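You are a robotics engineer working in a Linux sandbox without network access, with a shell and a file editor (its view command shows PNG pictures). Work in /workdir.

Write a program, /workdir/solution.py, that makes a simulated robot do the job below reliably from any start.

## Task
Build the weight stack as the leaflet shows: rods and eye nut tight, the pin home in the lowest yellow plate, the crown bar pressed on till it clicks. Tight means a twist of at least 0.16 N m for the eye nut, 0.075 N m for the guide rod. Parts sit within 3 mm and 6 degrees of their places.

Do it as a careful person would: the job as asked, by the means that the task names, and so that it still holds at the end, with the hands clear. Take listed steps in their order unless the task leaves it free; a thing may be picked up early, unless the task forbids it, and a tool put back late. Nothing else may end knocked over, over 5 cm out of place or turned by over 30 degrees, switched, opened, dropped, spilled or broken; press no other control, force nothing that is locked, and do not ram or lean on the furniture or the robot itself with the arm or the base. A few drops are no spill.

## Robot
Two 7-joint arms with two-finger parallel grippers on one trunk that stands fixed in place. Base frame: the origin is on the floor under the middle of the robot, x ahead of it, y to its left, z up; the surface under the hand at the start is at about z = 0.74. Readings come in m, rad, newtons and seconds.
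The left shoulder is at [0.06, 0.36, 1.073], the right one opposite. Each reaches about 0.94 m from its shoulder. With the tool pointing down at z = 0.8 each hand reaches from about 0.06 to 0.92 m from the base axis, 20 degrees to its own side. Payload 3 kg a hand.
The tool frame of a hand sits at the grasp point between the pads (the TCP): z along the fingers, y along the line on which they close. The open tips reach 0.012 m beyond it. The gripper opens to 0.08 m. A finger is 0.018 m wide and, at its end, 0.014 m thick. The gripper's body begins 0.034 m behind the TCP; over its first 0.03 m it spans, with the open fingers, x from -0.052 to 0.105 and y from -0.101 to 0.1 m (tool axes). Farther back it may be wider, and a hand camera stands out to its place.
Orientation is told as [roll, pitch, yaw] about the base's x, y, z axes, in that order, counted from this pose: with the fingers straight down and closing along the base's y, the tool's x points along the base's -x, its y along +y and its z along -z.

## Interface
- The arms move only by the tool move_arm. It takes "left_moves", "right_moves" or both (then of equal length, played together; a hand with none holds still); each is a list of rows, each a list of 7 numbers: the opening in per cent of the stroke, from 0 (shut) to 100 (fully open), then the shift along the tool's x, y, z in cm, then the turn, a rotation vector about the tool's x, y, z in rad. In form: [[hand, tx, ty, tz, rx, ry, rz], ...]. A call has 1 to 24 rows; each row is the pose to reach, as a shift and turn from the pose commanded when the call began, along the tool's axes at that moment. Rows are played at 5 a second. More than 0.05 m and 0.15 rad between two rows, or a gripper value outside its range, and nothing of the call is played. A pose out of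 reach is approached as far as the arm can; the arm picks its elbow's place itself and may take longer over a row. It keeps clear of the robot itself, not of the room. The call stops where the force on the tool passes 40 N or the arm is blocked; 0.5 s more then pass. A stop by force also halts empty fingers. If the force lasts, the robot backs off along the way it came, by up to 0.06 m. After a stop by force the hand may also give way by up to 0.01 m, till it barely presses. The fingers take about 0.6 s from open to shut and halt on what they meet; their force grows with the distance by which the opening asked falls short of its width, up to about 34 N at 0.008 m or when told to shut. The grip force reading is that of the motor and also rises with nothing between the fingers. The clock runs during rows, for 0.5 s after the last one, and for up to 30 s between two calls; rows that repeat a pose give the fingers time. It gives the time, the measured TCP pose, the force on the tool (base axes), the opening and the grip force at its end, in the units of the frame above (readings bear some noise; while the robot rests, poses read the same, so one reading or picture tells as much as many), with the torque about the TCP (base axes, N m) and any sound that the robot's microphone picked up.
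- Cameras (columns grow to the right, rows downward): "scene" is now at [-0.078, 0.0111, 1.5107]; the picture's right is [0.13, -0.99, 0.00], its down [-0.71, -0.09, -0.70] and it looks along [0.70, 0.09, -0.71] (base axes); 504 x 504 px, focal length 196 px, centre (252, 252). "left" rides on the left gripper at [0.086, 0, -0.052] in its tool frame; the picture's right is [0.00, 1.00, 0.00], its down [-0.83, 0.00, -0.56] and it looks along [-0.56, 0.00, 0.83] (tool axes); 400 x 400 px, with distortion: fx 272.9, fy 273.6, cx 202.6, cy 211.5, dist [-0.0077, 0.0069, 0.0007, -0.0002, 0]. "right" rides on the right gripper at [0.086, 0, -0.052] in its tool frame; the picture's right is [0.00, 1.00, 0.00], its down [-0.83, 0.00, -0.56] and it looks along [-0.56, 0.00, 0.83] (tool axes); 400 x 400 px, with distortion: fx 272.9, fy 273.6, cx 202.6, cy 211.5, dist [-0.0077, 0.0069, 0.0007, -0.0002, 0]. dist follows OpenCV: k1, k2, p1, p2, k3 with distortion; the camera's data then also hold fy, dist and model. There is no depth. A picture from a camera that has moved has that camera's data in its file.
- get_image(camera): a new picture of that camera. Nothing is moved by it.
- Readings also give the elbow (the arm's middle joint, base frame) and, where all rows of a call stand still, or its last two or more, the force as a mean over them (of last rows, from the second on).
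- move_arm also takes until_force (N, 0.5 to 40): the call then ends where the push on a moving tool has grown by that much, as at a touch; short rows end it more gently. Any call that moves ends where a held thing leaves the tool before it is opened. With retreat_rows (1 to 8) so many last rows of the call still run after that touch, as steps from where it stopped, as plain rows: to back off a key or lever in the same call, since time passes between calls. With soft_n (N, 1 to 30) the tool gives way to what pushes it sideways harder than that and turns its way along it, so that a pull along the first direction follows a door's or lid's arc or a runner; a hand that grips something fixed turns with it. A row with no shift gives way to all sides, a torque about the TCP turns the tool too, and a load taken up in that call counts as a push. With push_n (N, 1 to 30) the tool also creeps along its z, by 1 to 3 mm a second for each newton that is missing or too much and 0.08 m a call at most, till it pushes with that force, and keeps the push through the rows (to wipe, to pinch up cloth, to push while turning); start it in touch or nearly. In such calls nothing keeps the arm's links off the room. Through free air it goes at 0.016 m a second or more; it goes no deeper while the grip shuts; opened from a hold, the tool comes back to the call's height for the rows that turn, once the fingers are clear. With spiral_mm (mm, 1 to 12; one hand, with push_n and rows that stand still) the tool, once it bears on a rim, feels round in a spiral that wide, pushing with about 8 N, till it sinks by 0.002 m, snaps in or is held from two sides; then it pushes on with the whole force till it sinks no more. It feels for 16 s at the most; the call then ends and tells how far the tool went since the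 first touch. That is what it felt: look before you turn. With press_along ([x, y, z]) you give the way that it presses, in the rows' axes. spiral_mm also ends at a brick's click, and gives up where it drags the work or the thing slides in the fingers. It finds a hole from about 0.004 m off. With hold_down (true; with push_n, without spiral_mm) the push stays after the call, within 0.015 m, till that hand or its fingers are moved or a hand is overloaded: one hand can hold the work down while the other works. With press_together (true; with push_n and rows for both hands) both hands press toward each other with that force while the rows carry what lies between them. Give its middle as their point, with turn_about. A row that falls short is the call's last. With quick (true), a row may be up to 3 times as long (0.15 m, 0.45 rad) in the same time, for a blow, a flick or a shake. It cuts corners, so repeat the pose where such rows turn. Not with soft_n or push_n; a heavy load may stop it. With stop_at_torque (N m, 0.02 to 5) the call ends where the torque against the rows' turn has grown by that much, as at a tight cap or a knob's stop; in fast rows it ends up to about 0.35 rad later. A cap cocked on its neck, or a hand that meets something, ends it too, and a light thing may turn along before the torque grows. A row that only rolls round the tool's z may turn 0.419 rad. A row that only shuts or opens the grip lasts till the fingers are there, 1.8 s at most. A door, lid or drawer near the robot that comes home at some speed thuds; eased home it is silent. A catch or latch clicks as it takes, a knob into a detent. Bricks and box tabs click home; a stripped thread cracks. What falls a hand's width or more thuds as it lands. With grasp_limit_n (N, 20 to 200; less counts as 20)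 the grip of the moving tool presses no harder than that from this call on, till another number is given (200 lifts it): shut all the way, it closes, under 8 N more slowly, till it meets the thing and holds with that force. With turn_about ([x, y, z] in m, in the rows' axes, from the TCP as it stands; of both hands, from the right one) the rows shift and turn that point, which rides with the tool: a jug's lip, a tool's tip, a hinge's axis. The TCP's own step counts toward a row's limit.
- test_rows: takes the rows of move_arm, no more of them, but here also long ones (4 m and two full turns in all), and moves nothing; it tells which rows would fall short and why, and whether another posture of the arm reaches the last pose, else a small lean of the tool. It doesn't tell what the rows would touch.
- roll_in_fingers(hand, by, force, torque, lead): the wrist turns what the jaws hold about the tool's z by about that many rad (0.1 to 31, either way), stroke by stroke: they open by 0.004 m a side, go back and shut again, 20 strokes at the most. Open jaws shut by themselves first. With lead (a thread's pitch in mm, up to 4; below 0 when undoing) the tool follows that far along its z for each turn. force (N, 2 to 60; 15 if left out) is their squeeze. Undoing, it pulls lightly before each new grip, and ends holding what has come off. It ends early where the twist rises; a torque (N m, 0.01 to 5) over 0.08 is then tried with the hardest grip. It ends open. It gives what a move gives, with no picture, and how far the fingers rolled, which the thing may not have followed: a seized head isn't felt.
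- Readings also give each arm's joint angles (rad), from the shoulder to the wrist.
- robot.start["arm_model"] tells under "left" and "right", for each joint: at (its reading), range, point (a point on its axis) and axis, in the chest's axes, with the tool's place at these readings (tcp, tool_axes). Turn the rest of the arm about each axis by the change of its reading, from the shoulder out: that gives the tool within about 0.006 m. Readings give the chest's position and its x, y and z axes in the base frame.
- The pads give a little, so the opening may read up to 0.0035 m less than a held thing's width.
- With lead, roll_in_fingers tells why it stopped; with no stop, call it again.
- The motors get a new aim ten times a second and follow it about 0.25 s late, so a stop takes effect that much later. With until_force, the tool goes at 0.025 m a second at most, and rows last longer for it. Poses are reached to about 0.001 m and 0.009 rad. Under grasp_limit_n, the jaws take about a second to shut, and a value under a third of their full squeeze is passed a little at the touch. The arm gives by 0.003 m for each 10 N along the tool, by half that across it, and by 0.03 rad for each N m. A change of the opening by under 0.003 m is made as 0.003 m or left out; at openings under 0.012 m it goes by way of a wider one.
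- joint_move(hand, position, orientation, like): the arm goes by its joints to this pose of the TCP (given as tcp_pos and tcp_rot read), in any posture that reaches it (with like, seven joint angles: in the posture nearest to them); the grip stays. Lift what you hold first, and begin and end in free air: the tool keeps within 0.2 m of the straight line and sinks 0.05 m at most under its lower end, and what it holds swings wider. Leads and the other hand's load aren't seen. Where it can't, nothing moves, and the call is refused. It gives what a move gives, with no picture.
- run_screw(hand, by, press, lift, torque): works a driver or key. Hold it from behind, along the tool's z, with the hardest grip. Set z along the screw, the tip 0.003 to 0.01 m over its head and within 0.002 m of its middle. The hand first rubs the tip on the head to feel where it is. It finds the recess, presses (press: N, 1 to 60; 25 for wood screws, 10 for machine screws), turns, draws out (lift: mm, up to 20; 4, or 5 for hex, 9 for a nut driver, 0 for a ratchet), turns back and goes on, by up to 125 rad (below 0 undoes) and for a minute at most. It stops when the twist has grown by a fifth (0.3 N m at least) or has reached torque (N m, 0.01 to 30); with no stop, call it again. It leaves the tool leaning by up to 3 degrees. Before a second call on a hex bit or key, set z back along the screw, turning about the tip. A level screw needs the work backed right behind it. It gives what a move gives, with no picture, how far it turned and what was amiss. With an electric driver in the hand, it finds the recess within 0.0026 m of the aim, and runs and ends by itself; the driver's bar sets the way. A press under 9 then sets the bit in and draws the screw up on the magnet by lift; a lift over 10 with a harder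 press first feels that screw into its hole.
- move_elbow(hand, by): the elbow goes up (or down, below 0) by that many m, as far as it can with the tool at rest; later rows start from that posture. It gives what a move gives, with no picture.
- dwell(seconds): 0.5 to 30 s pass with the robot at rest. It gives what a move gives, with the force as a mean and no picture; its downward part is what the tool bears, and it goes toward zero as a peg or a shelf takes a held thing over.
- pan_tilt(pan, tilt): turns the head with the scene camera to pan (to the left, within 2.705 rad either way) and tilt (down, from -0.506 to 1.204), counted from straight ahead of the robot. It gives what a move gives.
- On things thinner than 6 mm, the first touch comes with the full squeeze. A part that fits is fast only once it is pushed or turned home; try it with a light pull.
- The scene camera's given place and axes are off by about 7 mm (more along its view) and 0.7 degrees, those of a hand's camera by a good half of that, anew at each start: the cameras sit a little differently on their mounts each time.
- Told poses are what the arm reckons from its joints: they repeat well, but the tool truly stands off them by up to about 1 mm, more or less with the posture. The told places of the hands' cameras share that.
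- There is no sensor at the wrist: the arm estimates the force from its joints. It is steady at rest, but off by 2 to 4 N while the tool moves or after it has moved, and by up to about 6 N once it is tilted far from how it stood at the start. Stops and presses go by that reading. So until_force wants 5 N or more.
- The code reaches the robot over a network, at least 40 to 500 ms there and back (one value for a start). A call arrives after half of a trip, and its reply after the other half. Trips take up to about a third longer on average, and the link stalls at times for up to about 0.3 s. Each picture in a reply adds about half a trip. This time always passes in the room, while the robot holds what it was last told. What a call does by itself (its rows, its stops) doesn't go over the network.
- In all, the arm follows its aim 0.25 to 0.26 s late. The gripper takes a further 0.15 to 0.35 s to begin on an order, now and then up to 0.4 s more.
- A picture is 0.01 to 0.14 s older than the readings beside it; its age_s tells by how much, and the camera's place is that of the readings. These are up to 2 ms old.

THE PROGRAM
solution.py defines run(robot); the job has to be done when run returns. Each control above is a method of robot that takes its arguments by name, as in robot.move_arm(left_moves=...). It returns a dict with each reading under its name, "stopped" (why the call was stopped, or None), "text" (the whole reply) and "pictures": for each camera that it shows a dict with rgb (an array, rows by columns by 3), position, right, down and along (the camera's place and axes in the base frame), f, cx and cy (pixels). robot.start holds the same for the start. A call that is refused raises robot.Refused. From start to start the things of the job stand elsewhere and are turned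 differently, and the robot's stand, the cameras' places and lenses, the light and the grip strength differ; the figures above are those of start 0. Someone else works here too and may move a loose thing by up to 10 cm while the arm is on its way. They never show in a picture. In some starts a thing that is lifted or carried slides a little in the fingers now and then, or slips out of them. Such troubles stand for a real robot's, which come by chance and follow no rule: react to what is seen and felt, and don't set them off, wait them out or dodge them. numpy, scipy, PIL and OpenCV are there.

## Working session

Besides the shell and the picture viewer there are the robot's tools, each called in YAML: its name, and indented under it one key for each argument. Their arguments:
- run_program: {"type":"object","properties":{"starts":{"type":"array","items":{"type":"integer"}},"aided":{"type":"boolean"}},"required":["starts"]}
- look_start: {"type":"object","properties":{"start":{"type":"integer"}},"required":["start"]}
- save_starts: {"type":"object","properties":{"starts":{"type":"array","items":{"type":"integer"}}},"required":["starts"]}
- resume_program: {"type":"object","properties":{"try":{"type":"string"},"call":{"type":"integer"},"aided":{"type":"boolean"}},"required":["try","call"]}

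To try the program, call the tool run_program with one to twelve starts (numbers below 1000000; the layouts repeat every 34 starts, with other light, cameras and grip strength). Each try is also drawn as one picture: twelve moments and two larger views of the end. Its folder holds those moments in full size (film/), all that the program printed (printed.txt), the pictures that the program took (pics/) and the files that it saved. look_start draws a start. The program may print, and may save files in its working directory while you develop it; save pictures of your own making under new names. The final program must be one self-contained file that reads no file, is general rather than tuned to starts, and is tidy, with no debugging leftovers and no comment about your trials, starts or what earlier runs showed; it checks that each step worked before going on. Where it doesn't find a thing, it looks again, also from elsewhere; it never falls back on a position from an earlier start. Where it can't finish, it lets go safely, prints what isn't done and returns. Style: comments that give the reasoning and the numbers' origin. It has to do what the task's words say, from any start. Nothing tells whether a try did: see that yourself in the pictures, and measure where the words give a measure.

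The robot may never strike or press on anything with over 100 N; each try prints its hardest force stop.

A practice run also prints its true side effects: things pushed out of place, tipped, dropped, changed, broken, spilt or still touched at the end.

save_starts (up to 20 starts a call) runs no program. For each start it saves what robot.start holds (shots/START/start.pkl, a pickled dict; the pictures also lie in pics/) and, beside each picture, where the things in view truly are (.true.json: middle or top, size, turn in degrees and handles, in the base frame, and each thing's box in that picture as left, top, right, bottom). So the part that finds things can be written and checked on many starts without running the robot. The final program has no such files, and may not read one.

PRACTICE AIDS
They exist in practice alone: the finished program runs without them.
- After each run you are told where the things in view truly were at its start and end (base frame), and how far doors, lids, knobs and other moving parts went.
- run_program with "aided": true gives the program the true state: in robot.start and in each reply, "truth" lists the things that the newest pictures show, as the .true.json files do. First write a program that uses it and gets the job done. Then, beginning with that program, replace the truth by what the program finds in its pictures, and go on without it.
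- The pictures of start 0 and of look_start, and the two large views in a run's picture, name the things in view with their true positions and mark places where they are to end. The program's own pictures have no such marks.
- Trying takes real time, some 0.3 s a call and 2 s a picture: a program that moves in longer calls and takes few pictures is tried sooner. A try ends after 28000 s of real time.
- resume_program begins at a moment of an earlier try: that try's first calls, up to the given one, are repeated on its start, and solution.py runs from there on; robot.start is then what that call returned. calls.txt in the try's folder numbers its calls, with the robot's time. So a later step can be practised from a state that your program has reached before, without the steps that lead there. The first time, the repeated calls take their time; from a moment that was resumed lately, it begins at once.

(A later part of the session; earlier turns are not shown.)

run_program:
  starts: [45,48,83,93,34,36,38,40,41,42,44,47]

```text
start 45: the program ran to its end; ended at 2605 s after 1176 calls; force stops 0; side effects: none; picture: runs/043_start45/film.png
truly, at the start (base frame, m): red stack plate middle [0.564, 0.155, 0.746], turned -4.0 degrees; red stack plate middle [0.593, -0.201, 0.746], turned -1.0 degrees; red stack plate middle [0.92, 0.411, 0.746], turned -40.0 degrees; red stack plate middle [0.723, -0.186, 0.746], turned -98.0 degrees; yellow stack plate middle [0.575, -0.141, 0.746], turned 2.0 degrees; yellow stack plate middle [0.568, 0.332, 0.746], turned 26.0 degrees; yellow stack plate middle [0.584, -0.361, 0.746], turned 15.0 degrees; green stack plate middle [0.526, 0.214, 0.746], turned -1.0 degrees; green stack plate middle [0.609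, -0.275, 0.746], turned -4.0 degrees; green stack plate middle [0.686, 0.267, 0.746], turned -75.0 degrees; head plate middle [0.745, -0.345, 0.82], turned -90.0 degrees; selector pin middle [0.679, 0.154, 0.751], turned -98.0 degrees; rubber buffer middle [0.723, 0.094, 0.747], turned 153.0 degrees; rubber buffer middle [0.784, -0.22, 0.747], turned -18.0 degrees; rubber buffer middle [0.74, 0.01, 0.747], turned -59.0 degrees; eye nut middle [0.805, -0.117, 0.748], turned 54.0 degrees
truly, at the end (base frame, m): red stack plate middle [0.61, 0.009, 0.778], turned 90.0 degrees; red stack plate middle [0.609, 0.01, 0.79], turned 91.0 degrees; red stack plate middle [0.61, 0.01, 0.814], turned 90.0 degrees; red stack plate middle [0.61, 0.01, 0.802], turned 90.0 degrees; yellow stack plate middle [0.61, 0.009, 0.826], turned 90.0 degrees; yellow stack plate middle [0.61, 0.01, 0.838], turned -90.0 degrees; yellow stack plate middle [0.609, 0.009, 0.85], turned 90.0 degrees; green stack plate middle [0.61, 0.009, 0.874], turned -90.0 degrees; green stack plate middle [0.609, 0.009, 0.862], turned -90.0 degrees; green stack plate middle [0.61, 0.01, 0.886], turned 90.0 degrees; head plate middle [0.609, 0.009, 0.842], turned -89.0 degrees; selector pin middle [0.6, 0.009, 0.825], turned -89.0 degrees; rubber buffer middle [0.609, 0.055, 0.765], turned 41.0 degrees; rubber buffer middle [0.61, -0.035, 0.913], turned 72.0 degrees; rubber buffer middle [0.61, -0.035, 0.765], turned 157.0 degrees; rubber buffer middle [0.609, 0.055, 0.913], turned -39.0 degrees
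done 1176 calls 2604.9 s

start 48: the program ran to its end; ended at 2899 s after 1276 calls; force stops 0; side effects: none; picture: runs/043_start48/film.png
truly, at the start (base frame, m): red stack plate middle [0.635, 0.264, 0.746], turned -5.0 degrees; red stack plate middle [0.889, -0.32, 0.746], turned 53.0 degrees; red stack plate middle [0.578, 0.436, 0.746], turned -149.0 degrees; red stack plate middle [0.737, -0.094, 0.746], turned -89.0 degrees; yellow stack plate middle [0.566, -0.038, 0.746], turned 5.0 degrees; yellow stack plate middle [0.656, 0.571, 0.746], turned 133.0 degrees; yellow stack plate middle [0.574, -0.275, 0.746], turned -178.0 degrees; green stack plate middle [0.614, 0.341, 0.746], turned 3.0 degrees; green stack plate middle [0.63, -0.186, 0.746], turned -9.0 degrees; green stack plate middle [0.903, 0.399, 0.746], turned 45.0 degrees; head plate middle [0.745, -0.245, 0.82], turned -90.0 degrees; selector pin middle [0.744, 0.182, 0.751], turned -96.0 degrees; rubber buffer middle [0.709, 0.01, 0.747], turned -72.0 degrees; rubber buffer middle [0.743, 0.324, 0.747], turned 180.0 degrees; rubber buffer middle [0.706, 0.094, 0.747], turned -88.0 degrees; rubber buffer middle [0.676, -0.053, 0.747], turned 127.0 degrees
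truly, at the end (base frame, m): red stack plate middle [0.61, 0.11, 0.778], turned 89.0 degrees; red stack plate middle [0.61, 0.11, 0.814], turned 90.0 degrees; red stack plate middle [0.61, 0.111, 0.802], turned 90.0 degrees; red stack plate middle [0.61, 0.112, 0.79], turned 90.0 degrees; yellow stack plate middle [0.61, 0.111, 0.826], turned 90.0 degrees; yellow stack plate middle [0.61, 0.111, 0.838], turned 89.0 degrees; yellow stack plate middle [0.61, 0.111, 0.85], turned 89.0 degrees; green stack plate middle [0.61, 0.111, 0.862], turned -91.0 degrees; green stack plate middle [0.61, 0.11, 0.874], turned 89.0 degrees; green stack plate middle [0.61, 0.111, 0.886], turned -91.0 degrees; head plate middle [0.61, 0.111, 0.842], turned -90.0 degrees; selector pin middle [0.6, 0.111, 0.825], turned -89.0 degrees; rubber buffer middle [0.61, 0.066, 0.765], turned 65.0 degrees; rubber buffer middle [0.61, 0.156, 0.913], turned 44.0 degrees; rubber buffer middle [0.61, 0.156, 0.765], turned 170.0 degrees; rubber buffer middle [0.61, 0.066, 0.913], turned -140.0 degrees
done 1276 calls 2898.9 s

start 83: the program ran to its end; ended at 2780 s after 1293 calls; force stops 0; side effects: none; picture: runs/043_start83/film.png
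truly, at the start (base frame, m): red stack plate middle [0.556, 0.164, 0.746], turned 0.0 degrees; red stack plate middle [0.564, -0.198, 0.746], turned 5.0 degrees; red stack plate middle [0.784, 0.221, 0.746], turned 98.0 degrees; red stack plate middle [0.734, -0.184, 0.746], turned -89.0 degrees; yellow stack plate middle [0.544, -0.133, 0.746], turned -4.0 degrees; yellow stack plate middle [0.545, 0.326, 0.746], turned 1.0 degrees; yellow stack plate middle [0.468, -0.343, 0.746], turned 10.0 degrees; green stack plate middle [0.58, 0.256, 0.746], turned 14.0 degrees; green stack plate middle [0.639, -0.311, 0.746], turned -159.0 degrees; green stack plate middle [0.516, 0.462, 0.746], turned -135.0 degrees; head plate middle [0.745, -0.345, 0.82], turned -90.0 degrees; selector pin middle [0.777, 0.118, 0.751], turned -102.0 degrees; rubber buffer middle [0.916, 0.273, 0.747], turned -75.0 degrees; rubber buffer middle [0.733, 0.061, 0.747], turned 138.0 degrees; rubber buffer middle [0.902, -0.246, 0.747], turned 75.0 degrees; rubber buffer middle [0.715, -0.04, 0.747], turned -63.0 degrees
truly, at the end (base frame, m): red stack plate middle [0.609, 0.01, 0.778], turned -90.0 degrees; red stack plate middle [0.61, 0.01, 0.79], turned 90.0 degrees; red stack plate middle [0.61, 0.01, 0.814], turned -90.0 degrees; red stack plate middle [0.61, 0.01, 0.802], turned 90.0 degrees; yellow stack plate middle [0.61, 0.01, 0.826], turned -90.0 degrees; yellow stack plate middle [0.61, 0.01, 0.838], turned -90.0 degrees; yellow stack plate middle [0.61, 0.01, 0.85], turned 90.0 degrees; green stack plate middle [0.61, 0.01, 0.862], turned -90.0 degrees; green stack plate middle [0.609, 0.01, 0.874], turned -90.0 degrees; green stack plate middle [0.61, 0.01, 0.886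], turned 90.0 degrees; head plate middle [0.61, 0.01, 0.842], turned -89.0 degrees; selector pin middle [0.601, 0.01, 0.825], turned -90.0 degrees; rubber buffer middle [0.609, 0.055, 0.913], turned 37.0 degrees; rubber buffer middle [0.609, -0.035, 0.765], turned 3.0 degrees; rubber buffer middle [0.61, 0.055, 0.765], turned 89.0 degrees; rubber buffer middle [0.61, -0.035, 0.913], turned 68.0 degrees
truly, parts that move: light switch rocker turns from -7 (shut) to 7 (open) degrees: 7 at the start, 7 to 7 on the way, 7 at the end
green: left arm: stopped in row 3 (left hand): the held thing left the tool; the commanded pose is now the measured one; trying again
nut: the nut's thread has not caught; trying again
buffer: the fingertip missed the buffer; trying again
buffer: the fingertip missed the buffer; trying again
buffer: the fingertip missed the buffer; trying again
done 1293 calls 2779.5 s

start 93: the program ran to its end; ended at 2719 s after 1201 calls; force stops 0; side effects: none; picture: runs/043_start93/film.png
truly, at the start (base frame, m): red stack plate middle [0.657, 0.21, 0.746], turned 3.0 degrees; red stack plate middle [0.625, -0.16, 0.746], turned 0.0 degrees; red stack plate middle [0.661, 0.447, 0.746], turned -42.0 degrees; red stack plate middle [0.772, -0.134, 0.746], turned -91.0 degrees; yellow stack plate middle [0.657, -0.09, 0.746], turned -8.0 degrees; yellow stack plate middle [0.632, 0.351, 0.746], turned 4.0 degrees; yellow stack plate middle [0.642, -0.329, 0.746], turned -161.0 degrees; green stack plate middle [0.712, 0.279, 0.746], turned -4.0 degrees; green stack plate middle [0.59, -0.253, 0.746], turned -3.0 degrees; green stack plate middle [0.821, 0.255, 0.746], turned -86.0 degrees; head plate middle [0.795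, -0.295, 0.82], turned -90.0 degrees; selector pin middle [0.793, 0.152, 0.751], turned -95.0 degrees; rubber buffer middle [0.763, 0.202, 0.747], turned 165.0 degrees; rubber buffer middle [0.755, 0.006, 0.747], turned -95.0 degrees; rubber buffer middle [0.838, -0.193, 0.747], turned 74.0 degrees; rubber buffer middle [0.92, -0.205, 0.747], turned -85.0 degrees
truly, at the end (base frame, m): red stack plate middle [0.659, 0.06, 0.778], turned -90.0 degrees; red stack plate middle [0.659, 0.061, 0.79], turned 90.0 degrees; red stack plate middle [0.659, 0.061, 0.814], turned -90.0 degrees; red stack plate middle [0.66, 0.06, 0.802], turned 90.0 degrees; yellow stack plate middle [0.66, 0.061, 0.826], turned -90.0 degrees; yellow stack plate middle [0.66, 0.061, 0.838], turned -90.0 degrees; yellow stack plate middle [0.66, 0.06, 0.85], turned -90.0 degrees; green stack plate middle [0.66, 0.06, 0.874], turned -91.0 degrees; green stack plate middle [0.66, 0.061, 0.886], turned -90.0 degrees; green stack plate middle [0.66, 0.06, 0.862], turned 89.0 degrees; head plate middle [0.66, 0.06, 0.842], turned -89.0 degrees; selector pin middle [0.65, 0.061, 0.825], turned -90.0 degrees; rubber buffer middle [0.66, 0.105, 0.765], turned 51.0 degrees; rubber buffer middle [0.66, 0.015, 0.765], turned 68.0 degrees; rubber buffer middle [0.66, 0.015, 0.913], turned 142.0 degrees; rubber buffer middle [0.66, 0.105, 0.913], turned -40.0 degrees
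clearing the site: right arm: stopped in row 7 (right hand): the held thing left the tool; the commanded pose is now the measured one; trying again
green: left arm: stopped in row 14 (left hand): the held thing left the tool; the commanded pose is now the measured one; trying again
buffer: right arm: a pose was out of reach; trying again
done 1201 calls 2719.3 s

start 34: the program ran to its end; ended at 2490 s after 1098 calls; force stops 0; side effects: none; picture: runs/043_start34/film.png
truly, at the start (base frame, m): red stack plate middle [0.884, 0.419, 0.746], turned 112.0 degrees; red stack plate middle [0.566, -0.106, 0.746], turned -3.0 degrees; red stack plate middle [0.573, 0.593, 0.746], turned 106.0 degrees; red stack plate middle [0.725, -0.1, 0.746], turned -91.0 degrees; yellow stack plate middle [0.602, -0.044, 0.746], turned 2.0 degrees; yellow stack plate middle [0.497, 0.41, 0.746], turned -160.0 degrees; yellow stack plate middle [0.574, -0.264, 0.746], turned -159.0 degrees; green stack plate middle [0.892, 0.577, 0.746], turned 33.0 degrees; green stack plate middle [0.587, -0.176, 0.746], turned -3.0 degrees; green stack plate middle [0.696, 0.326, 0.746], turned 58.0 degrees; head plate middle [0.745, -0.245, 0.82], turned -90.0 degrees; selector pin middle [0.72, 0.197, 0.751], turned -70.0 degrees; rubber buffer middle [0.82, 0.283, 0.747], turned 45.0 degrees; rubber buffer middle [0.786, 0.181, 0.747], turned -82.0 degrees; rubber buffer middle [0.794, 0.346, 0.747], turned -66.0 degrees; rubber buffer middle [0.825, -0.088, 0.747], turned -178.0 degrees
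truly, at the end (base frame, m): red stack plate middle [0.609, 0.11, 0.814], turned -91.0 degrees; red stack plate middle [0.609, 0.111, 0.778], turned -90.0 degrees; red stack plate middle [0.609, 0.11, 0.802], turned -91.0 degrees; red stack plate middle [0.609, 0.111, 0.79], turned 89.0 degrees; yellow stack plate middle [0.609, 0.11, 0.826], turned -91.0 degrees; yellow stack plate middle [0.609, 0.111, 0.838], turned 89.0 degrees; yellow stack plate middle [0.609, 0.111, 0.85], turned -91.0 degrees; green stack plate middle [0.609, 0.11, 0.886], turned -91.0 degrees; green stack plate middle [0.61, 0.11, 0.862], turned -91.0 degrees; green stack plate middle [0.609, 0.111, 0.874], turned -91.0 degrees; head plate middle [0.609, 0.11, 0.842], turned -91.0 degrees; selector pin middle [0.6, 0.111, 0.825], turned -90.0 degrees; rubber buffer middle [0.61, 0.155, 0.765], turned -49.0 degrees; rubber buffer middle [0.609, 0.065, 0.765], turned 76.0 degrees; rubber buffer middle [0.609, 0.155, 0.913], turned -140.0 degrees; rubber buffer middle [0.609, 0.065, 0.913], turned -86.0 degrees
done 1098 calls 2490.3 s

start 36: the program ran to its end; ended at 3075 s after 1450 calls; force stops 0; side effects: none; picture: runs/043_start36/film.png
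truly, at the start (base frame, m): red stack plate middle [0.8, 0.296, 0.746], turned 136.0 degrees; red stack plate middle [0.574, -0.266, 0.746], turned -3.0 degrees; red stack plate middle [0.411, 0.153, 0.746], turned -53.0 degrees; red stack plate middle [0.687, -0.249, 0.746], turned -93.0 degrees; yellow stack plate middle [0.565, -0.19, 0.746], turned 1.0 degrees; yellow stack plate middle [0.548, 0.279, 0.746], turned -13.0 degrees; yellow stack plate middle [0.494, -0.423, 0.746], turned 27.0 degrees; green stack plate middle [0.579, 0.192, 0.746], turned 1.0 degrees; green stack plate middle [0.575, -0.329, 0.746], turned -4.0 degrees; green stack plate middle [0.696, 0.153, 0.746], turned -80.0 degrees; head plate middle [0.695, -0.395, 0.82], turned -90.0 degrees; selector pin middle [0.611, 0.137, 0.751], turned -79.0 degrees; rubber buffer middle [0.407, -0.049, 0.747], turned -36.0 degrees; rubber buffer middle [0.763, 0.408, 0.747], turned 95.0 degrees; rubber buffer middle [0.677, -0.077, 0.747], turned -126.0 degrees; rubber buffer middle [0.894, -0.343, 0.747], turned 9.0 degrees
truly, at the end (base frame, m): red stack plate middle [0.564, -0.038, 0.814], turned 88.0 degrees; red stack plate middle [0.564, -0.038, 0.778], turned -91.0 degrees; red stack plate middle [0.565, -0.038, 0.802], turned -91.0 degrees; red stack plate middle [0.564, -0.038, 0.79], turned 88.0 degrees; yellow stack plate middle [0.565, -0.038, 0.826], turned 89.0 degrees; yellow stack plate middle [0.565, -0.038, 0.838], turned 89.0 degrees; yellow stack plate middle [0.564, -0.038, 0.85], turned -92.0 degrees; green stack plate middle [0.564, -0.038, 0.862], turned -91.0 degrees; green stack plate middle [0.564, -0.038, 0.874], turned 89.0 degrees; green stack plate middle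 [0.564, -0.038, 0.886], turned 88.0 degrees; head plate middle [0.564, -0.038, 0.842], turned -92.0 degrees; selector pin middle [0.555, -0.038, 0.825], turned -90.0 degrees; rubber buffer middle [0.565, 0.007, 0.765], turned 59.0 degrees; rubber buffer middle [0.565, 0.007, 0.913], turned 108.0 degrees; rubber buffer middle [0.563, -0.083, 0.765], turned -15.0 degrees; rubber buffer middle [0.563, -0.083, 0.913], turned 20.0 degrees
clearing the site: right arm: stopped in row 3 (right hand): the held thing left the tool; the commanded pose is now the measured one; trying again
clearing the site: left arm: stopped in row 3 (left hand): the held thing left the tool; the commanded pose is now the measured one; trying again
green: left arm: stopped in row 17 (left hand): the held thing left the tool; the commanded pose is now the measured one; trying again
nut: the nut's thread has not caught; trying again
nut: right arm: stopped in row 3 (right hand): the held thing left the tool; the commanded pose is now the measured one; trying again
buffer: left arm: stopped in row 21 (left hand): the held thing left the tool; the commanded pose is now the measured one; trying again
done 1450 calls 3075.2 s

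start 38: the program ran to its end; ended at 3024 s after 1416 calls; force stops 0; side effects: none; picture: runs/043_start38/film.png
truly, at the start (base frame, m): red stack plate middle [0.415, 0.179, 0.746], turned 90.0 degrees; red stack plate middle [0.572, -0.168, 0.746], turned 1.0 degrees; red stack plate middle [0.563, 0.545, 0.746], turned -111.0 degrees; red stack plate middle [0.675, -0.139, 0.746], turned -92.0 degrees; yellow stack plate middle [0.571, -0.084, 0.746], turned 0.0 degrees; yellow stack plate middle [0.564, 0.31, 0.746], turned -48.0 degrees; yellow stack plate middle [0.374, -0.259, 0.746], turned 163.0 degrees; green stack plate middle [0.725, 0.267, 0.746], turned -82.0 degrees; green stack plate middle [0.572, -0.267, 0.746], turned 13.0 degrees; green stack plate middle [0.863, 0.42, 0.746], turned -48.0 degrees; head plate middle [0.695, -0.295, 0.82], turned -90.0 degrees; selector pin middle [0.68, 0.161, 0.751], turned -67.0 degrees; rubber buffer middle [0.75, 0.02, 0.747], turned -122.0 degrees; rubber buffer middle [0.435, 0.283, 0.747], turned 128.0 degrees; rubber buffer middle [0.745, -0.069, 0.747], turned -159.0 degrees; rubber buffer middle [0.816, -0.218, 0.747], turned -17.0 degrees
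truly, at the end (base frame, m): red stack plate middle [0.561, 0.06, 0.778], turned 91.0 degrees; red stack plate middle [0.56, 0.06, 0.79], turned 90.0 degrees; red stack plate middle [0.561, 0.061, 0.814], turned 90.0 degrees; red stack plate middle [0.561, 0.06, 0.802], turned 91.0 degrees; yellow stack plate middle [0.561, 0.061, 0.826], turned 90.0 degrees; yellow stack plate middle [0.561, 0.061, 0.838], turned -90.0 degrees; yellow stack plate middle [0.56, 0.06, 0.85], turned -90.0 degrees; green stack plate middle [0.56, 0.06, 0.862], turned 90.0 degrees; green stack plate middle [0.56, 0.06, 0.874], turned 90.0 degrees; green stack plate middle [0.561, 0.06, 0.886], turned -89.0 degrees; head plate middle [0.561, 0.061, 0.842], turned -89.0 degrees; selector pin middle [0.551, 0.06, 0.825], turned -90.0 degrees; rubber buffer middle [0.561, 0.016, 0.913], turned 159.0 degrees; rubber buffer middle [0.56, 0.106, 0.765], turned 34.0 degrees; rubber buffer middle [0.561, 0.016, 0.765], turned -70.0 degrees; rubber buffer middle [0.56, 0.105, 0.913], turned 28.0 degrees
clearing the site: right arm: stopped in row 4 (right hand): the held thing left the tool; the commanded pose is now the measured one; trying again
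red: left arm: stopped in row 7 (left hand): the held thing left the tool; the commanded pose is now the measured one; trying again
red: left arm: stopped in row 11 (left hand): the held thing left the tool; the commanded pose is now the measured one; trying again
green: right arm: stopped in row 3 (right hand): the held thing left the tool; the commanded pose is now the measured one; trying again
nut: right arm: stopped in row 6 (right hand): the held thing left the tool; the commanded pose is now the measured one; trying again
done 1416 calls 3024.0 s

start 40: the program ran to its end; ended at 2974 s after 1246 calls; force stops 0; side effects: none; picture: runs/043_start40/film.png
truly, at the start (base frame, m): red stack plate middle [0.61, 0.255, 0.746], turned -4.0 degrees; red stack plate middle [0.618, -0.107, 0.746], turned 1.0 degrees; red stack plate middle [0.558, 0.516, 0.746], turned 150.0 degrees; red stack plate middle [0.756, -0.042, 0.746], turned -92.0 degrees; yellow stack plate middle [0.572, -0.039, 0.746], turned -5.0 degrees; yellow stack plate middle [0.566, 0.406, 0.746], turned -1.0 degrees; yellow stack plate middle [0.628, -0.291, 0.746], turned 175.0 degrees; green stack plate middle [0.585, 0.329, 0.746], turned -16.0 degrees; green stack plate middle [0.627, -0.191, 0.746], turned 19.0 degrees; green stack plate middle [0.737, 0.321, 0.746], turned 0.0 degrees; head plate middle [0.745, -0.245, 0.82], turned -90.0 degrees; selector pin middle [0.728, 0.111, 0.751], turned -105.0 degrees; rubber buffer middle [0.816, -0.018, 0.747], turned -75.0 degrees; rubber buffer middle [0.891, 0.393, 0.747], turned 44.0 degrees; rubber buffer middle [0.464, 0.084, 0.747], turned -65.0 degrees; rubber buffer middle [0.828, -0.141, 0.747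], turned 115.0 degrees
truly, at the end (base frame, m): red stack plate middle [0.605, 0.111, 0.778], turned 87.0 degrees; red stack plate middle [0.605, 0.11, 0.802], turned 87.0 degrees; red stack plate middle [0.605, 0.111, 0.814], turned 87.0 degrees; red stack plate middle [0.605, 0.111, 0.79], turned -93.0 degrees; yellow stack plate middle [0.605, 0.11, 0.826], turned -93.0 degrees; yellow stack plate middle [0.606, 0.111, 0.838], turned -93.0 degrees; yellow stack plate middle [0.605, 0.11, 0.85], turned -93.0 degrees; green stack plate middle [0.605, 0.11, 0.862], turned 87.0 degrees; green stack plate middle [0.606, 0.11, 0.886], turned 87.0 degrees; green stack plate middle [0.605, 0.11, 0.874], turned -93.0 degrees; head plate middle [0.605, 0.11, 0.842], turned -92.0 degrees; selector pin middle [0.596, 0.112, 0.825], turned -93.0 degrees; rubber buffer middle [0.607, 0.156, 0.765], turned 11.0 degrees; rubber buffer middle [0.608, 0.156, 0.913], turned -11.0 degrees; rubber buffer middle [0.603, 0.066, 0.765], turned -160.0 degrees; rubber buffer middle [0.603, 0.065, 0.913], turned -162.0 degrees
rod: left arm: stopped in row 15 (left hand): the held thing left the tool; the commanded pose is now the measured one; trying again
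green: left arm: stopped in row 3 (left hand): the held thing left the tool; the commanded pose is now the measured one; trying again
head: right arm: stopped in row 5 (right hand): the held thing left the tool; the commanded pose is now the measured one; trying again
done 1246 calls 2973.4 s

start 41: the program ran to its end; ended at 2414 s after 1166 calls; force stops 0; side effects: none; picture: runs/043_start41/film.png
truly, at the start (base frame, m): red stack plate middle [0.604, 0.059, 0.746], turned -11.0 degrees; red stack plate middle [0.588, -0.305, 0.746], turned -4.0 degrees; red stack plate middle [0.567, 0.347, 0.746], turned 149.0 degrees; red stack plate middle [0.719, -0.273, 0.746], turned -93.0 degrees; yellow stack plate middle [0.583, -0.236, 0.746], turned 4.0 degrees; yellow stack plate middle [0.597, 0.228, 0.746], turned 8.0 degrees; yellow stack plate middle [0.573, -0.468, 0.746], turned -29.0 degrees; green stack plate middle [0.564, 0.152, 0.746], turned 4.0 degrees; green stack plate middle [0.579, -0.383, 0.746], turned 0.0 degrees; green stack plate middle [0.789, 0.393, 0.746], turned 163.0 degrees; head plate middle [0.745, -0.445, 0.82], turned -90.0 degrees; selector pin middle [0.778, -0.08, 0.751], turned -74.0 degrees; rubber buffer middle [0.848, 0.267, 0.747], turned -8.0 degrees; rubber buffer middle [0.685, 0.135, 0.747], turned 12.0 degrees; rubber buffer middle [0.786, -0.281, 0.747], turned -42.0 degrees; rubber buffer middle [0.772, 0.091, 0.747], turned 53.0 degrees
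truly, at the end (base frame, m): red stack plate middle [0.609, -0.089, 0.778], turned 90.0 degrees; red stack plate middle [0.609, -0.089, 0.802], turned -90.0 degrees; red stack plate middle [0.609, -0.089, 0.814], turned 91.0 degrees; red stack plate middle [0.609, -0.089, 0.79], turned 90.0 degrees; yellow stack plate middle [0.609, -0.089, 0.826], turned 90.0 degrees; yellow stack plate middle [0.609, -0.089, 0.838], turned -90.0 degrees; yellow stack plate middle [0.609, -0.089, 0.85], turned -90.0 degrees; green stack plate middle [0.609, -0.089, 0.862], turned -90.0 degrees; green stack plate middle [0.609, -0.089, 0.874], turned 90.0 degrees; green stack plate middle [0.609, -0.089, 0.886], turned -90.0 degrees; head plate middle [0.609, -0.088, 0.842], turned -90.0 degrees; selector pin middle [0.599, -0.089, 0.825], turned -90.0 degrees; rubber buffer middle [0.609, -0.044, 0.913], turned 112.0 degrees; rubber buffer middle [0.609, -0.134, 0.765], turned -45.0 degrees; rubber buffer middle [0.609, -0.134, 0.913], turned 48.0 degrees; rubber buffer middle [0.609, -0.044, 0.765], turned -34.0 degrees
nut: the nut's thread has not caught; trying again
done 1166 calls 2413.9 s

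start 42: the program ran to its end; ended at 3077 s after 1288 calls; force stops 0; side effects: none; picture: runs/043_start42/film.png
truly, at the start (base frame, m): red stack plate middle [0.577, 0.259, 0.746], turned 6.0 degrees; red stack plate middle [0.61, -0.115, 0.746], turned 1.0 degrees; red stack plate middle [0.5, 0.43, 0.746], turned -65.0 degrees; red stack plate middle [0.813, -0.02, 0.746], turned -91.0 degrees; yellow stack plate middle [0.688, -0.041, 0.746], turned -11.0 degrees; yellow stack plate middle [0.638, 0.544, 0.746], turned 173.0 degrees; yellow stack plate middle [0.428, -0.216, 0.746], turned -20.0 degrees; green stack plate middle [0.578, 0.319, 0.746], turned -1.0 degrees; green stack plate middle [0.588, -0.173, 0.746], turned 2.0 degrees; green stack plate middle [0.752, 0.305, 0.746], turned -101.0 degrees; head plate middle [0.745, -0.245, 0.82], turned -90.0 degrees; selector pin middle [0.721, 0.197, 0.751], turned -83.0 degrees; rubber buffer middle [0.489, 0.05, 0.747], turned 18.0 degrees; rubber buffer middle [0.853, -0.135, 0.747], turned 96.0 degrees; rubber buffer middle [0.864, -0.218, 0.747], turned 24.0 degrees; eye nut middle [0.661, -0.262, 0.748], turned -66.0 degrees
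truly, at the end (base frame, m): red stack plate middle [0.611, 0.107, 0.778], turned -90.0 degrees; red stack plate middle [0.61, 0.108, 0.79], turned 90.0 degrees; red stack plate middle [0.61, 0.108, 0.814], turned 90.0 degrees; red stack plate middle [0.61, 0.108, 0.802], turned 90.0 degrees; yellow stack plate middle [0.61, 0.107, 0.826], turned -90.0 degrees; yellow stack plate middle [0.611, 0.108, 0.85], turned 90.0 degrees; yellow stack plate middle [0.611, 0.108, 0.838], turned 90.0 degrees; green stack plate middle [0.611, 0.108, 0.862], turned -90.0 degrees; green stack plate middle [0.61, 0.108, 0.886], turned 90.0 degrees; green stack plate middle [0.611, 0.107, 0.874], turned 90.0 degrees; head plate middle [0.611, 0.108, 0.842], turned -91.0 degrees; selector pin middle [0.601, 0.107, 0.825], turned -89.0 degrees; rubber buffer middle [0.611, 0.063, 0.765], turned -72.0 degrees; rubber buffer middle [0.61, 0.063, 0.913], turned -23.0 degrees; rubber buffer middle [0.611, 0.153, 0.765], turned 158.0 degrees; rubber buffer middle [0.61, 0.153, 0.913], turned 114.0 degrees
buffer: the right hand does not hold the buffer as it should; trying again
nut: the nut's thread has not caught; trying again
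done 1288 calls 3077.1 s

start 44: the program ran to its end; ended at 1560 s after 664 calls; force stops 0; side effects: none; picture: runs/043_start44/film.png
truly, at the start (base frame, m): red stack plate middle [0.609, 0.391, 0.746], turned -83.0 degrees; red stack plate middle [0.567, -0.148, 0.746], turned 1.0 degrees; red stack plate middle [0.785, 0.367, 0.746], turned 90.0 degrees; red stack plate middle [0.68, -0.145, 0.746], turned -90.0 degrees; yellow stack plate middle [0.546, -0.086, 0.746], turned 8.0 degrees; yellow stack plate middle [0.434, 0.315, 0.746], turned -63.0 degrees; yellow stack plate middle [0.539, -0.312, 0.746], turned -177.0 degrees; green stack plate middle [0.57, 0.246, 0.746], turned 15.0 degrees; green stack plate middle [0.529, -0.245, 0.746], turned 174.0 degrees; green stack plate middle [0.685, 0.252, 0.746], turned -91.0 degrees; head plate middle [0.695, -0.295, 0.82], turned -90.0 degrees; selector pin middle [0.705, 0.129, 0.751], turned -99.0 degrees; rubber buffer middle [0.78, -0.087, 0.747], turned -19.0 degrees; rubber buffer middle [0.773, 0.214, 0.747], turned -132.0 degrees; rubber buffer middle [0.429, 0.084, 0.747], turned -13.0 degrees; rubber buffer middle [0.747, -0.205, 0.747], turned 171.0 degrees
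truly, at the end (base frame, m): red stack plate middle [0.565, 0.064, 0.79], turned 94.0 degrees; red stack plate middle [0.566, 0.065, 0.778], turned 94.0 degrees; red stack plate middle [0.566, 0.064, 0.802], turned -86.0 degrees; red stack plate middle [0.719, -0.14, 0.753], turned -95.0 degrees; yellow stack plate middle [0.455, -0.077, 0.746], turned 90.0 degrees; yellow stack plate middle [0.434, 0.315, 0.746], turned -63.0 degrees; yellow stack plate middle [0.539, -0.312, 0.746], turned -177.0 degrees; green stack plate middle [0.57, 0.246, 0.746], turned 15.0 degrees; green stack plate middle [0.529, -0.245, 0.746], turned 174.0 degrees; green stack plate middle [0.685, 0.252, 0.746], turned -91.0 degrees; head plate middle [0.455, -0.176, 0.777], turned -180.0 degrees; selector pin middle [0.555, 0.347, 0.751], turned 0.0 degrees; rubber buffer middle [0.78, -0.087, 0.747], turned -19.0 degrees; rubber buffer middle [0.743, -0.206, 0.751], turned 170.0 degrees; eye nut middle [0.829, -0.246, 0.748], turned -27.0 degrees; crown bar middle [0.38, -0.025, 0.746], turned -90.0 degrees
red: right arm: stopped in row 13 (right hand): the held thing left the tool; the commanded pose is now the measured one; trying again
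red: left arm: stopped in row 3 (left hand): the held thing left the tool; the commanded pose is now the measured one; trying again
red: left arm: stopped in row 3 (left hand): the held thing left the tool; the commanded pose is now the measured one; trying again
FAILED Hopeless('no red can be reached')

start 47: the program ran to its end; ended at 2867 s after 1380 calls; force stops 0; side effects: none; picture: runs/043_start47/film.png
truly, at the start (base frame, m): red stack plate middle [0.49, 0.328, 0.746], turned 14.0 degrees; red stack plate middle [0.579, -0.172, 0.746], turned 9.0 degrees; red stack plate middle [0.593, 0.424, 0.746], turned -4.0 degrees; red stack plate middle [0.772, -0.138, 0.746], turned -92.0 degrees; yellow stack plate middle [0.647, -0.102, 0.746], turned -7.0 degrees; yellow stack plate middle [0.924, 0.416, 0.746], turned -86.0 degrees; yellow stack plate middle [0.879, -0.23, 0.746], turned 95.0 degrees; green stack plate middle [0.771, 0.257, 0.746], turned -1.0 degrees; green stack plate middle [0.542, -0.289, 0.746], turned -95.0 degrees; green stack plate middle [0.793, 0.548, 0.746], turned 11.0 degrees; head plate middle [0.795, -0.295, 0.82], turned -90.0 degrees; selector pin middle [0.775, 0.132, 0.751], turned -60.0 degrees; rubber buffer middle [0.52, 0.213, 0.747], turned -30.0 degrees; rubber buffer middle [0.837, -0.052, 0.747], turned -90.0 degrees; rubber buffer middle [0.652, 0.227, 0.747], turned -87.0 degrees; rubber buffer middle [0.718, -0.312, 0.747], turned 93.0 degrees
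truly, at the end (base frame, m): red stack plate middle [0.66, 0.059, 0.802], turned -90.0 degrees; red stack plate middle [0.661, 0.059, 0.79], turned 90.0 degrees; red stack plate middle [0.66, 0.06, 0.814], turned 90.0 degrees; red stack plate middle [0.66, 0.06, 0.778], turned 90.0 degrees; yellow stack plate middle [0.66, 0.059, 0.826], turned -90.0 degrees; yellow stack plate middle [0.66, 0.06, 0.85], turned 90.0 degrees; yellow stack plate middle [0.66, 0.059, 0.838], turned -91.0 degrees; green stack plate middle [0.66, 0.06, 0.862], turned -91.0 degrees; green stack plate middle [0.66, 0.059, 0.874], turned -91.0 degrees; green stack plate middle [0.66, 0.06, 0.886], turned -91.0 degrees; head plate middle [0.66, 0.059, 0.842], turned -91.0 degrees; selector pin middle [0.65, 0.059, 0.825], turned -91.0 degrees; rubber buffer middle [0.66, 0.105, 0.765], turned -114.0 degrees; rubber buffer middle [0.66, 0.015, 0.913], turned 112.0 degrees; rubber buffer middle [0.66, 0.015, 0.765], turned -177.0 degrees; rubber buffer middle [0.66, 0.105, 0.913], turned -154.0 degrees
clearing the site: left arm: stopped in row 3 (left hand): the held thing left the tool; the commanded pose is now the measured one; trying again
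clearing the site: left arm: stopped in row 7 (left hand): the held thing left the tool; the commanded pose is now the measured one; trying again
buffer: left arm: stopped in row 3 (left hand): the held thing left the tool; the commanded pose is now the measured one; trying again
red: right arm: stopped in row 3 (right hand): the held thing left the tool; the commanded pose is now the measured one; trying again
red: right arm: stopped in row 3 (right hand): the held thing left the tool; the commanded pose is now the measured one; trying again
nut: right arm: stopped in row 11 (right hand): the held thing left the tool; the commanded pose is now the measured one; trying again
nut: right arm: stopped in row 16 (right hand): the held thing left the tool; the commanded pose is now the measured one; trying again
buffer: right arm: a pose was out of reach; trying again
done 1380 calls 2867.2 s
```

```bash
cd /workdir; sed -n '/--- step 7 red/,$p' runs/043_start44/log.txt | grep -v "fallen?\|swung\|anchor\|regard\|sides" | cut -c1-190 | head -80
```

```text
[549 1316s v104] --- step 7 red
[557 1338s v106] fixture head 0.8309 0.8502 [-0.971  1.223  0.406] [-0.0019  0.     -0.0018]
[567 1359s v106] put aside head [ 0.505 -0.176  0.802] 0 4.066e-05 True
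[570 1366s v106] swing home right [ 0.2536 -0.0198 -0.2272  0.0001 -0.1691  0.01    0.1451]
[605 1406s v122] found red 0.9104 [ 0.719 -0.14   0.746] [0. 0. 1.]
[605 1406s v122] found yellow 0.9943 [0.434 0.315 0.746] [0. 0. 1.]
[605 1406s v122] found yellow 0.9636 [ 0.54  -0.313  0.746] [0. 0. 1.]
[605 1406s v122] found yellow 0.9313 [ 0.455 -0.077  0.746] [0. 0. 1.]
[605 1406s v122] found green 0.9843 [0.685 0.252 0.746] [0. 0. 1.]
[605 1406s v122] found green 0.973 [0.571 0.245 0.746] [0. 0. 1.]
[605 1406s v122] found green 0.9632 [ 0.529 -0.246  0.746] [0. 0. 1.]
[605 1406s v122] found crown 0.9917 [ 0.38  -0.025  0.746] [0. 0. 1.]
[605 1406s v122] found buffer 0.9699 [ 0.78  -0.088  0.747] [0. 0. 1.]
[605 1406s v122] found buffer 0.8384 [ 0.744 -0.207  0.751] [ 0.226 -0.094  0.97 ]
[605 1406s v122] found pin 0.8947 [0.555 0.327 0.75 ] [0. 0. 1.]
[605 1406s v122] found nut 0.68853307 [ 0.837 -0.233  0.751] [-0.     0.97  -0.242]
[609 1438s v123] confirm red 0.3358 [-1.7  5.5  0. ]
[609 1438s v123]    last 0.3358 134
[615 1450s v126] found red 0.988 [ 0.719 -0.14   0.753] [-0.002 -0.431  0.902]
[633 1481s v134] swing home left [-0.319 -0.024  0.283 -0.009  0.208  0.024 -0.19 ]
[651 1500s v142] found red 0.9251 [ 0.719 -0.14   0.746] [0. 0. 1.]
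[651 1500s v142] found yellow 0.9615 [ 0.54  -0.313  0.746] [0. 0. 1.]
[651 1500s v142] found yellow 0.934 [ 0.455 -0.077  0.746] [0. 0. 1.]
[651 1500s v142] found yellow 0.9123 [0.434 0.315 0.746] [0. 0. 1.]
[651 1500s v142] found green 0.965 [0.57  0.245 0.746] [0. 0. 1.]
[651 1500s v142] found green 0.961 [ 0.529 -0.246  0.746] [0. 0. 1.]
[651 1500s v142] found green 0.9606 [0.685 0.252 0.746] [0. 0. 1.]
[651 1500s v142] found crown 0.9579 [ 0.38  -0.025  0.746] [0. 0. 1.]
[651 1500s v142] found buffer 0.9699 [ 0.78  -0.088  0.747] [0. 0. 1.]
[651 1500s v142] found buffer 0.8601 [ 0.743 -0.207  0.752] [ 0.181 -0.078  0.98 ]
[651 1500s v142] found pin 0.9312 [0.555 0.327 0.75 ] [0. 0. 1.]
[651 1500s v142] found nut 0.703318 [ 0.837 -0.232  0.751] [-0.     0.97  -0.242]
[654 1533s v143] confirm red 0.3407 [-3.1 -3.6  0. ]
[654 1533s v143]    last 0.3333 135
[660 1546s v146] found red 0.9976 [ 0.719 -0.14   0.753] [-0.004 -0.43   0.903]
[660 1546s v146] Traceback (most recent call last):
  File "solution.py", line 3103, in run
    if k>=k0 and k<STOP: LOG('--- step',k,s[0]); b.step(*s); b.keep_pin_home(); checkpoint(b,k+1)
                                                 ~~~~~~^^^^
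  File "solution.py", line 2949, in step
    arm = self.fetch(kind, goal)
  File "solution.py", line 2346, in fetch
    raise Hopeless(f"no {kind} can be " + ("reached" if self.loose(kind) else "found"))
<run_path>.Hopeless: no red can be reached

[663 1559s v146] swing home right [-0.2974 -0.0228  0.2668 -0.0069  0.1969  0.019  -0.1759]
```

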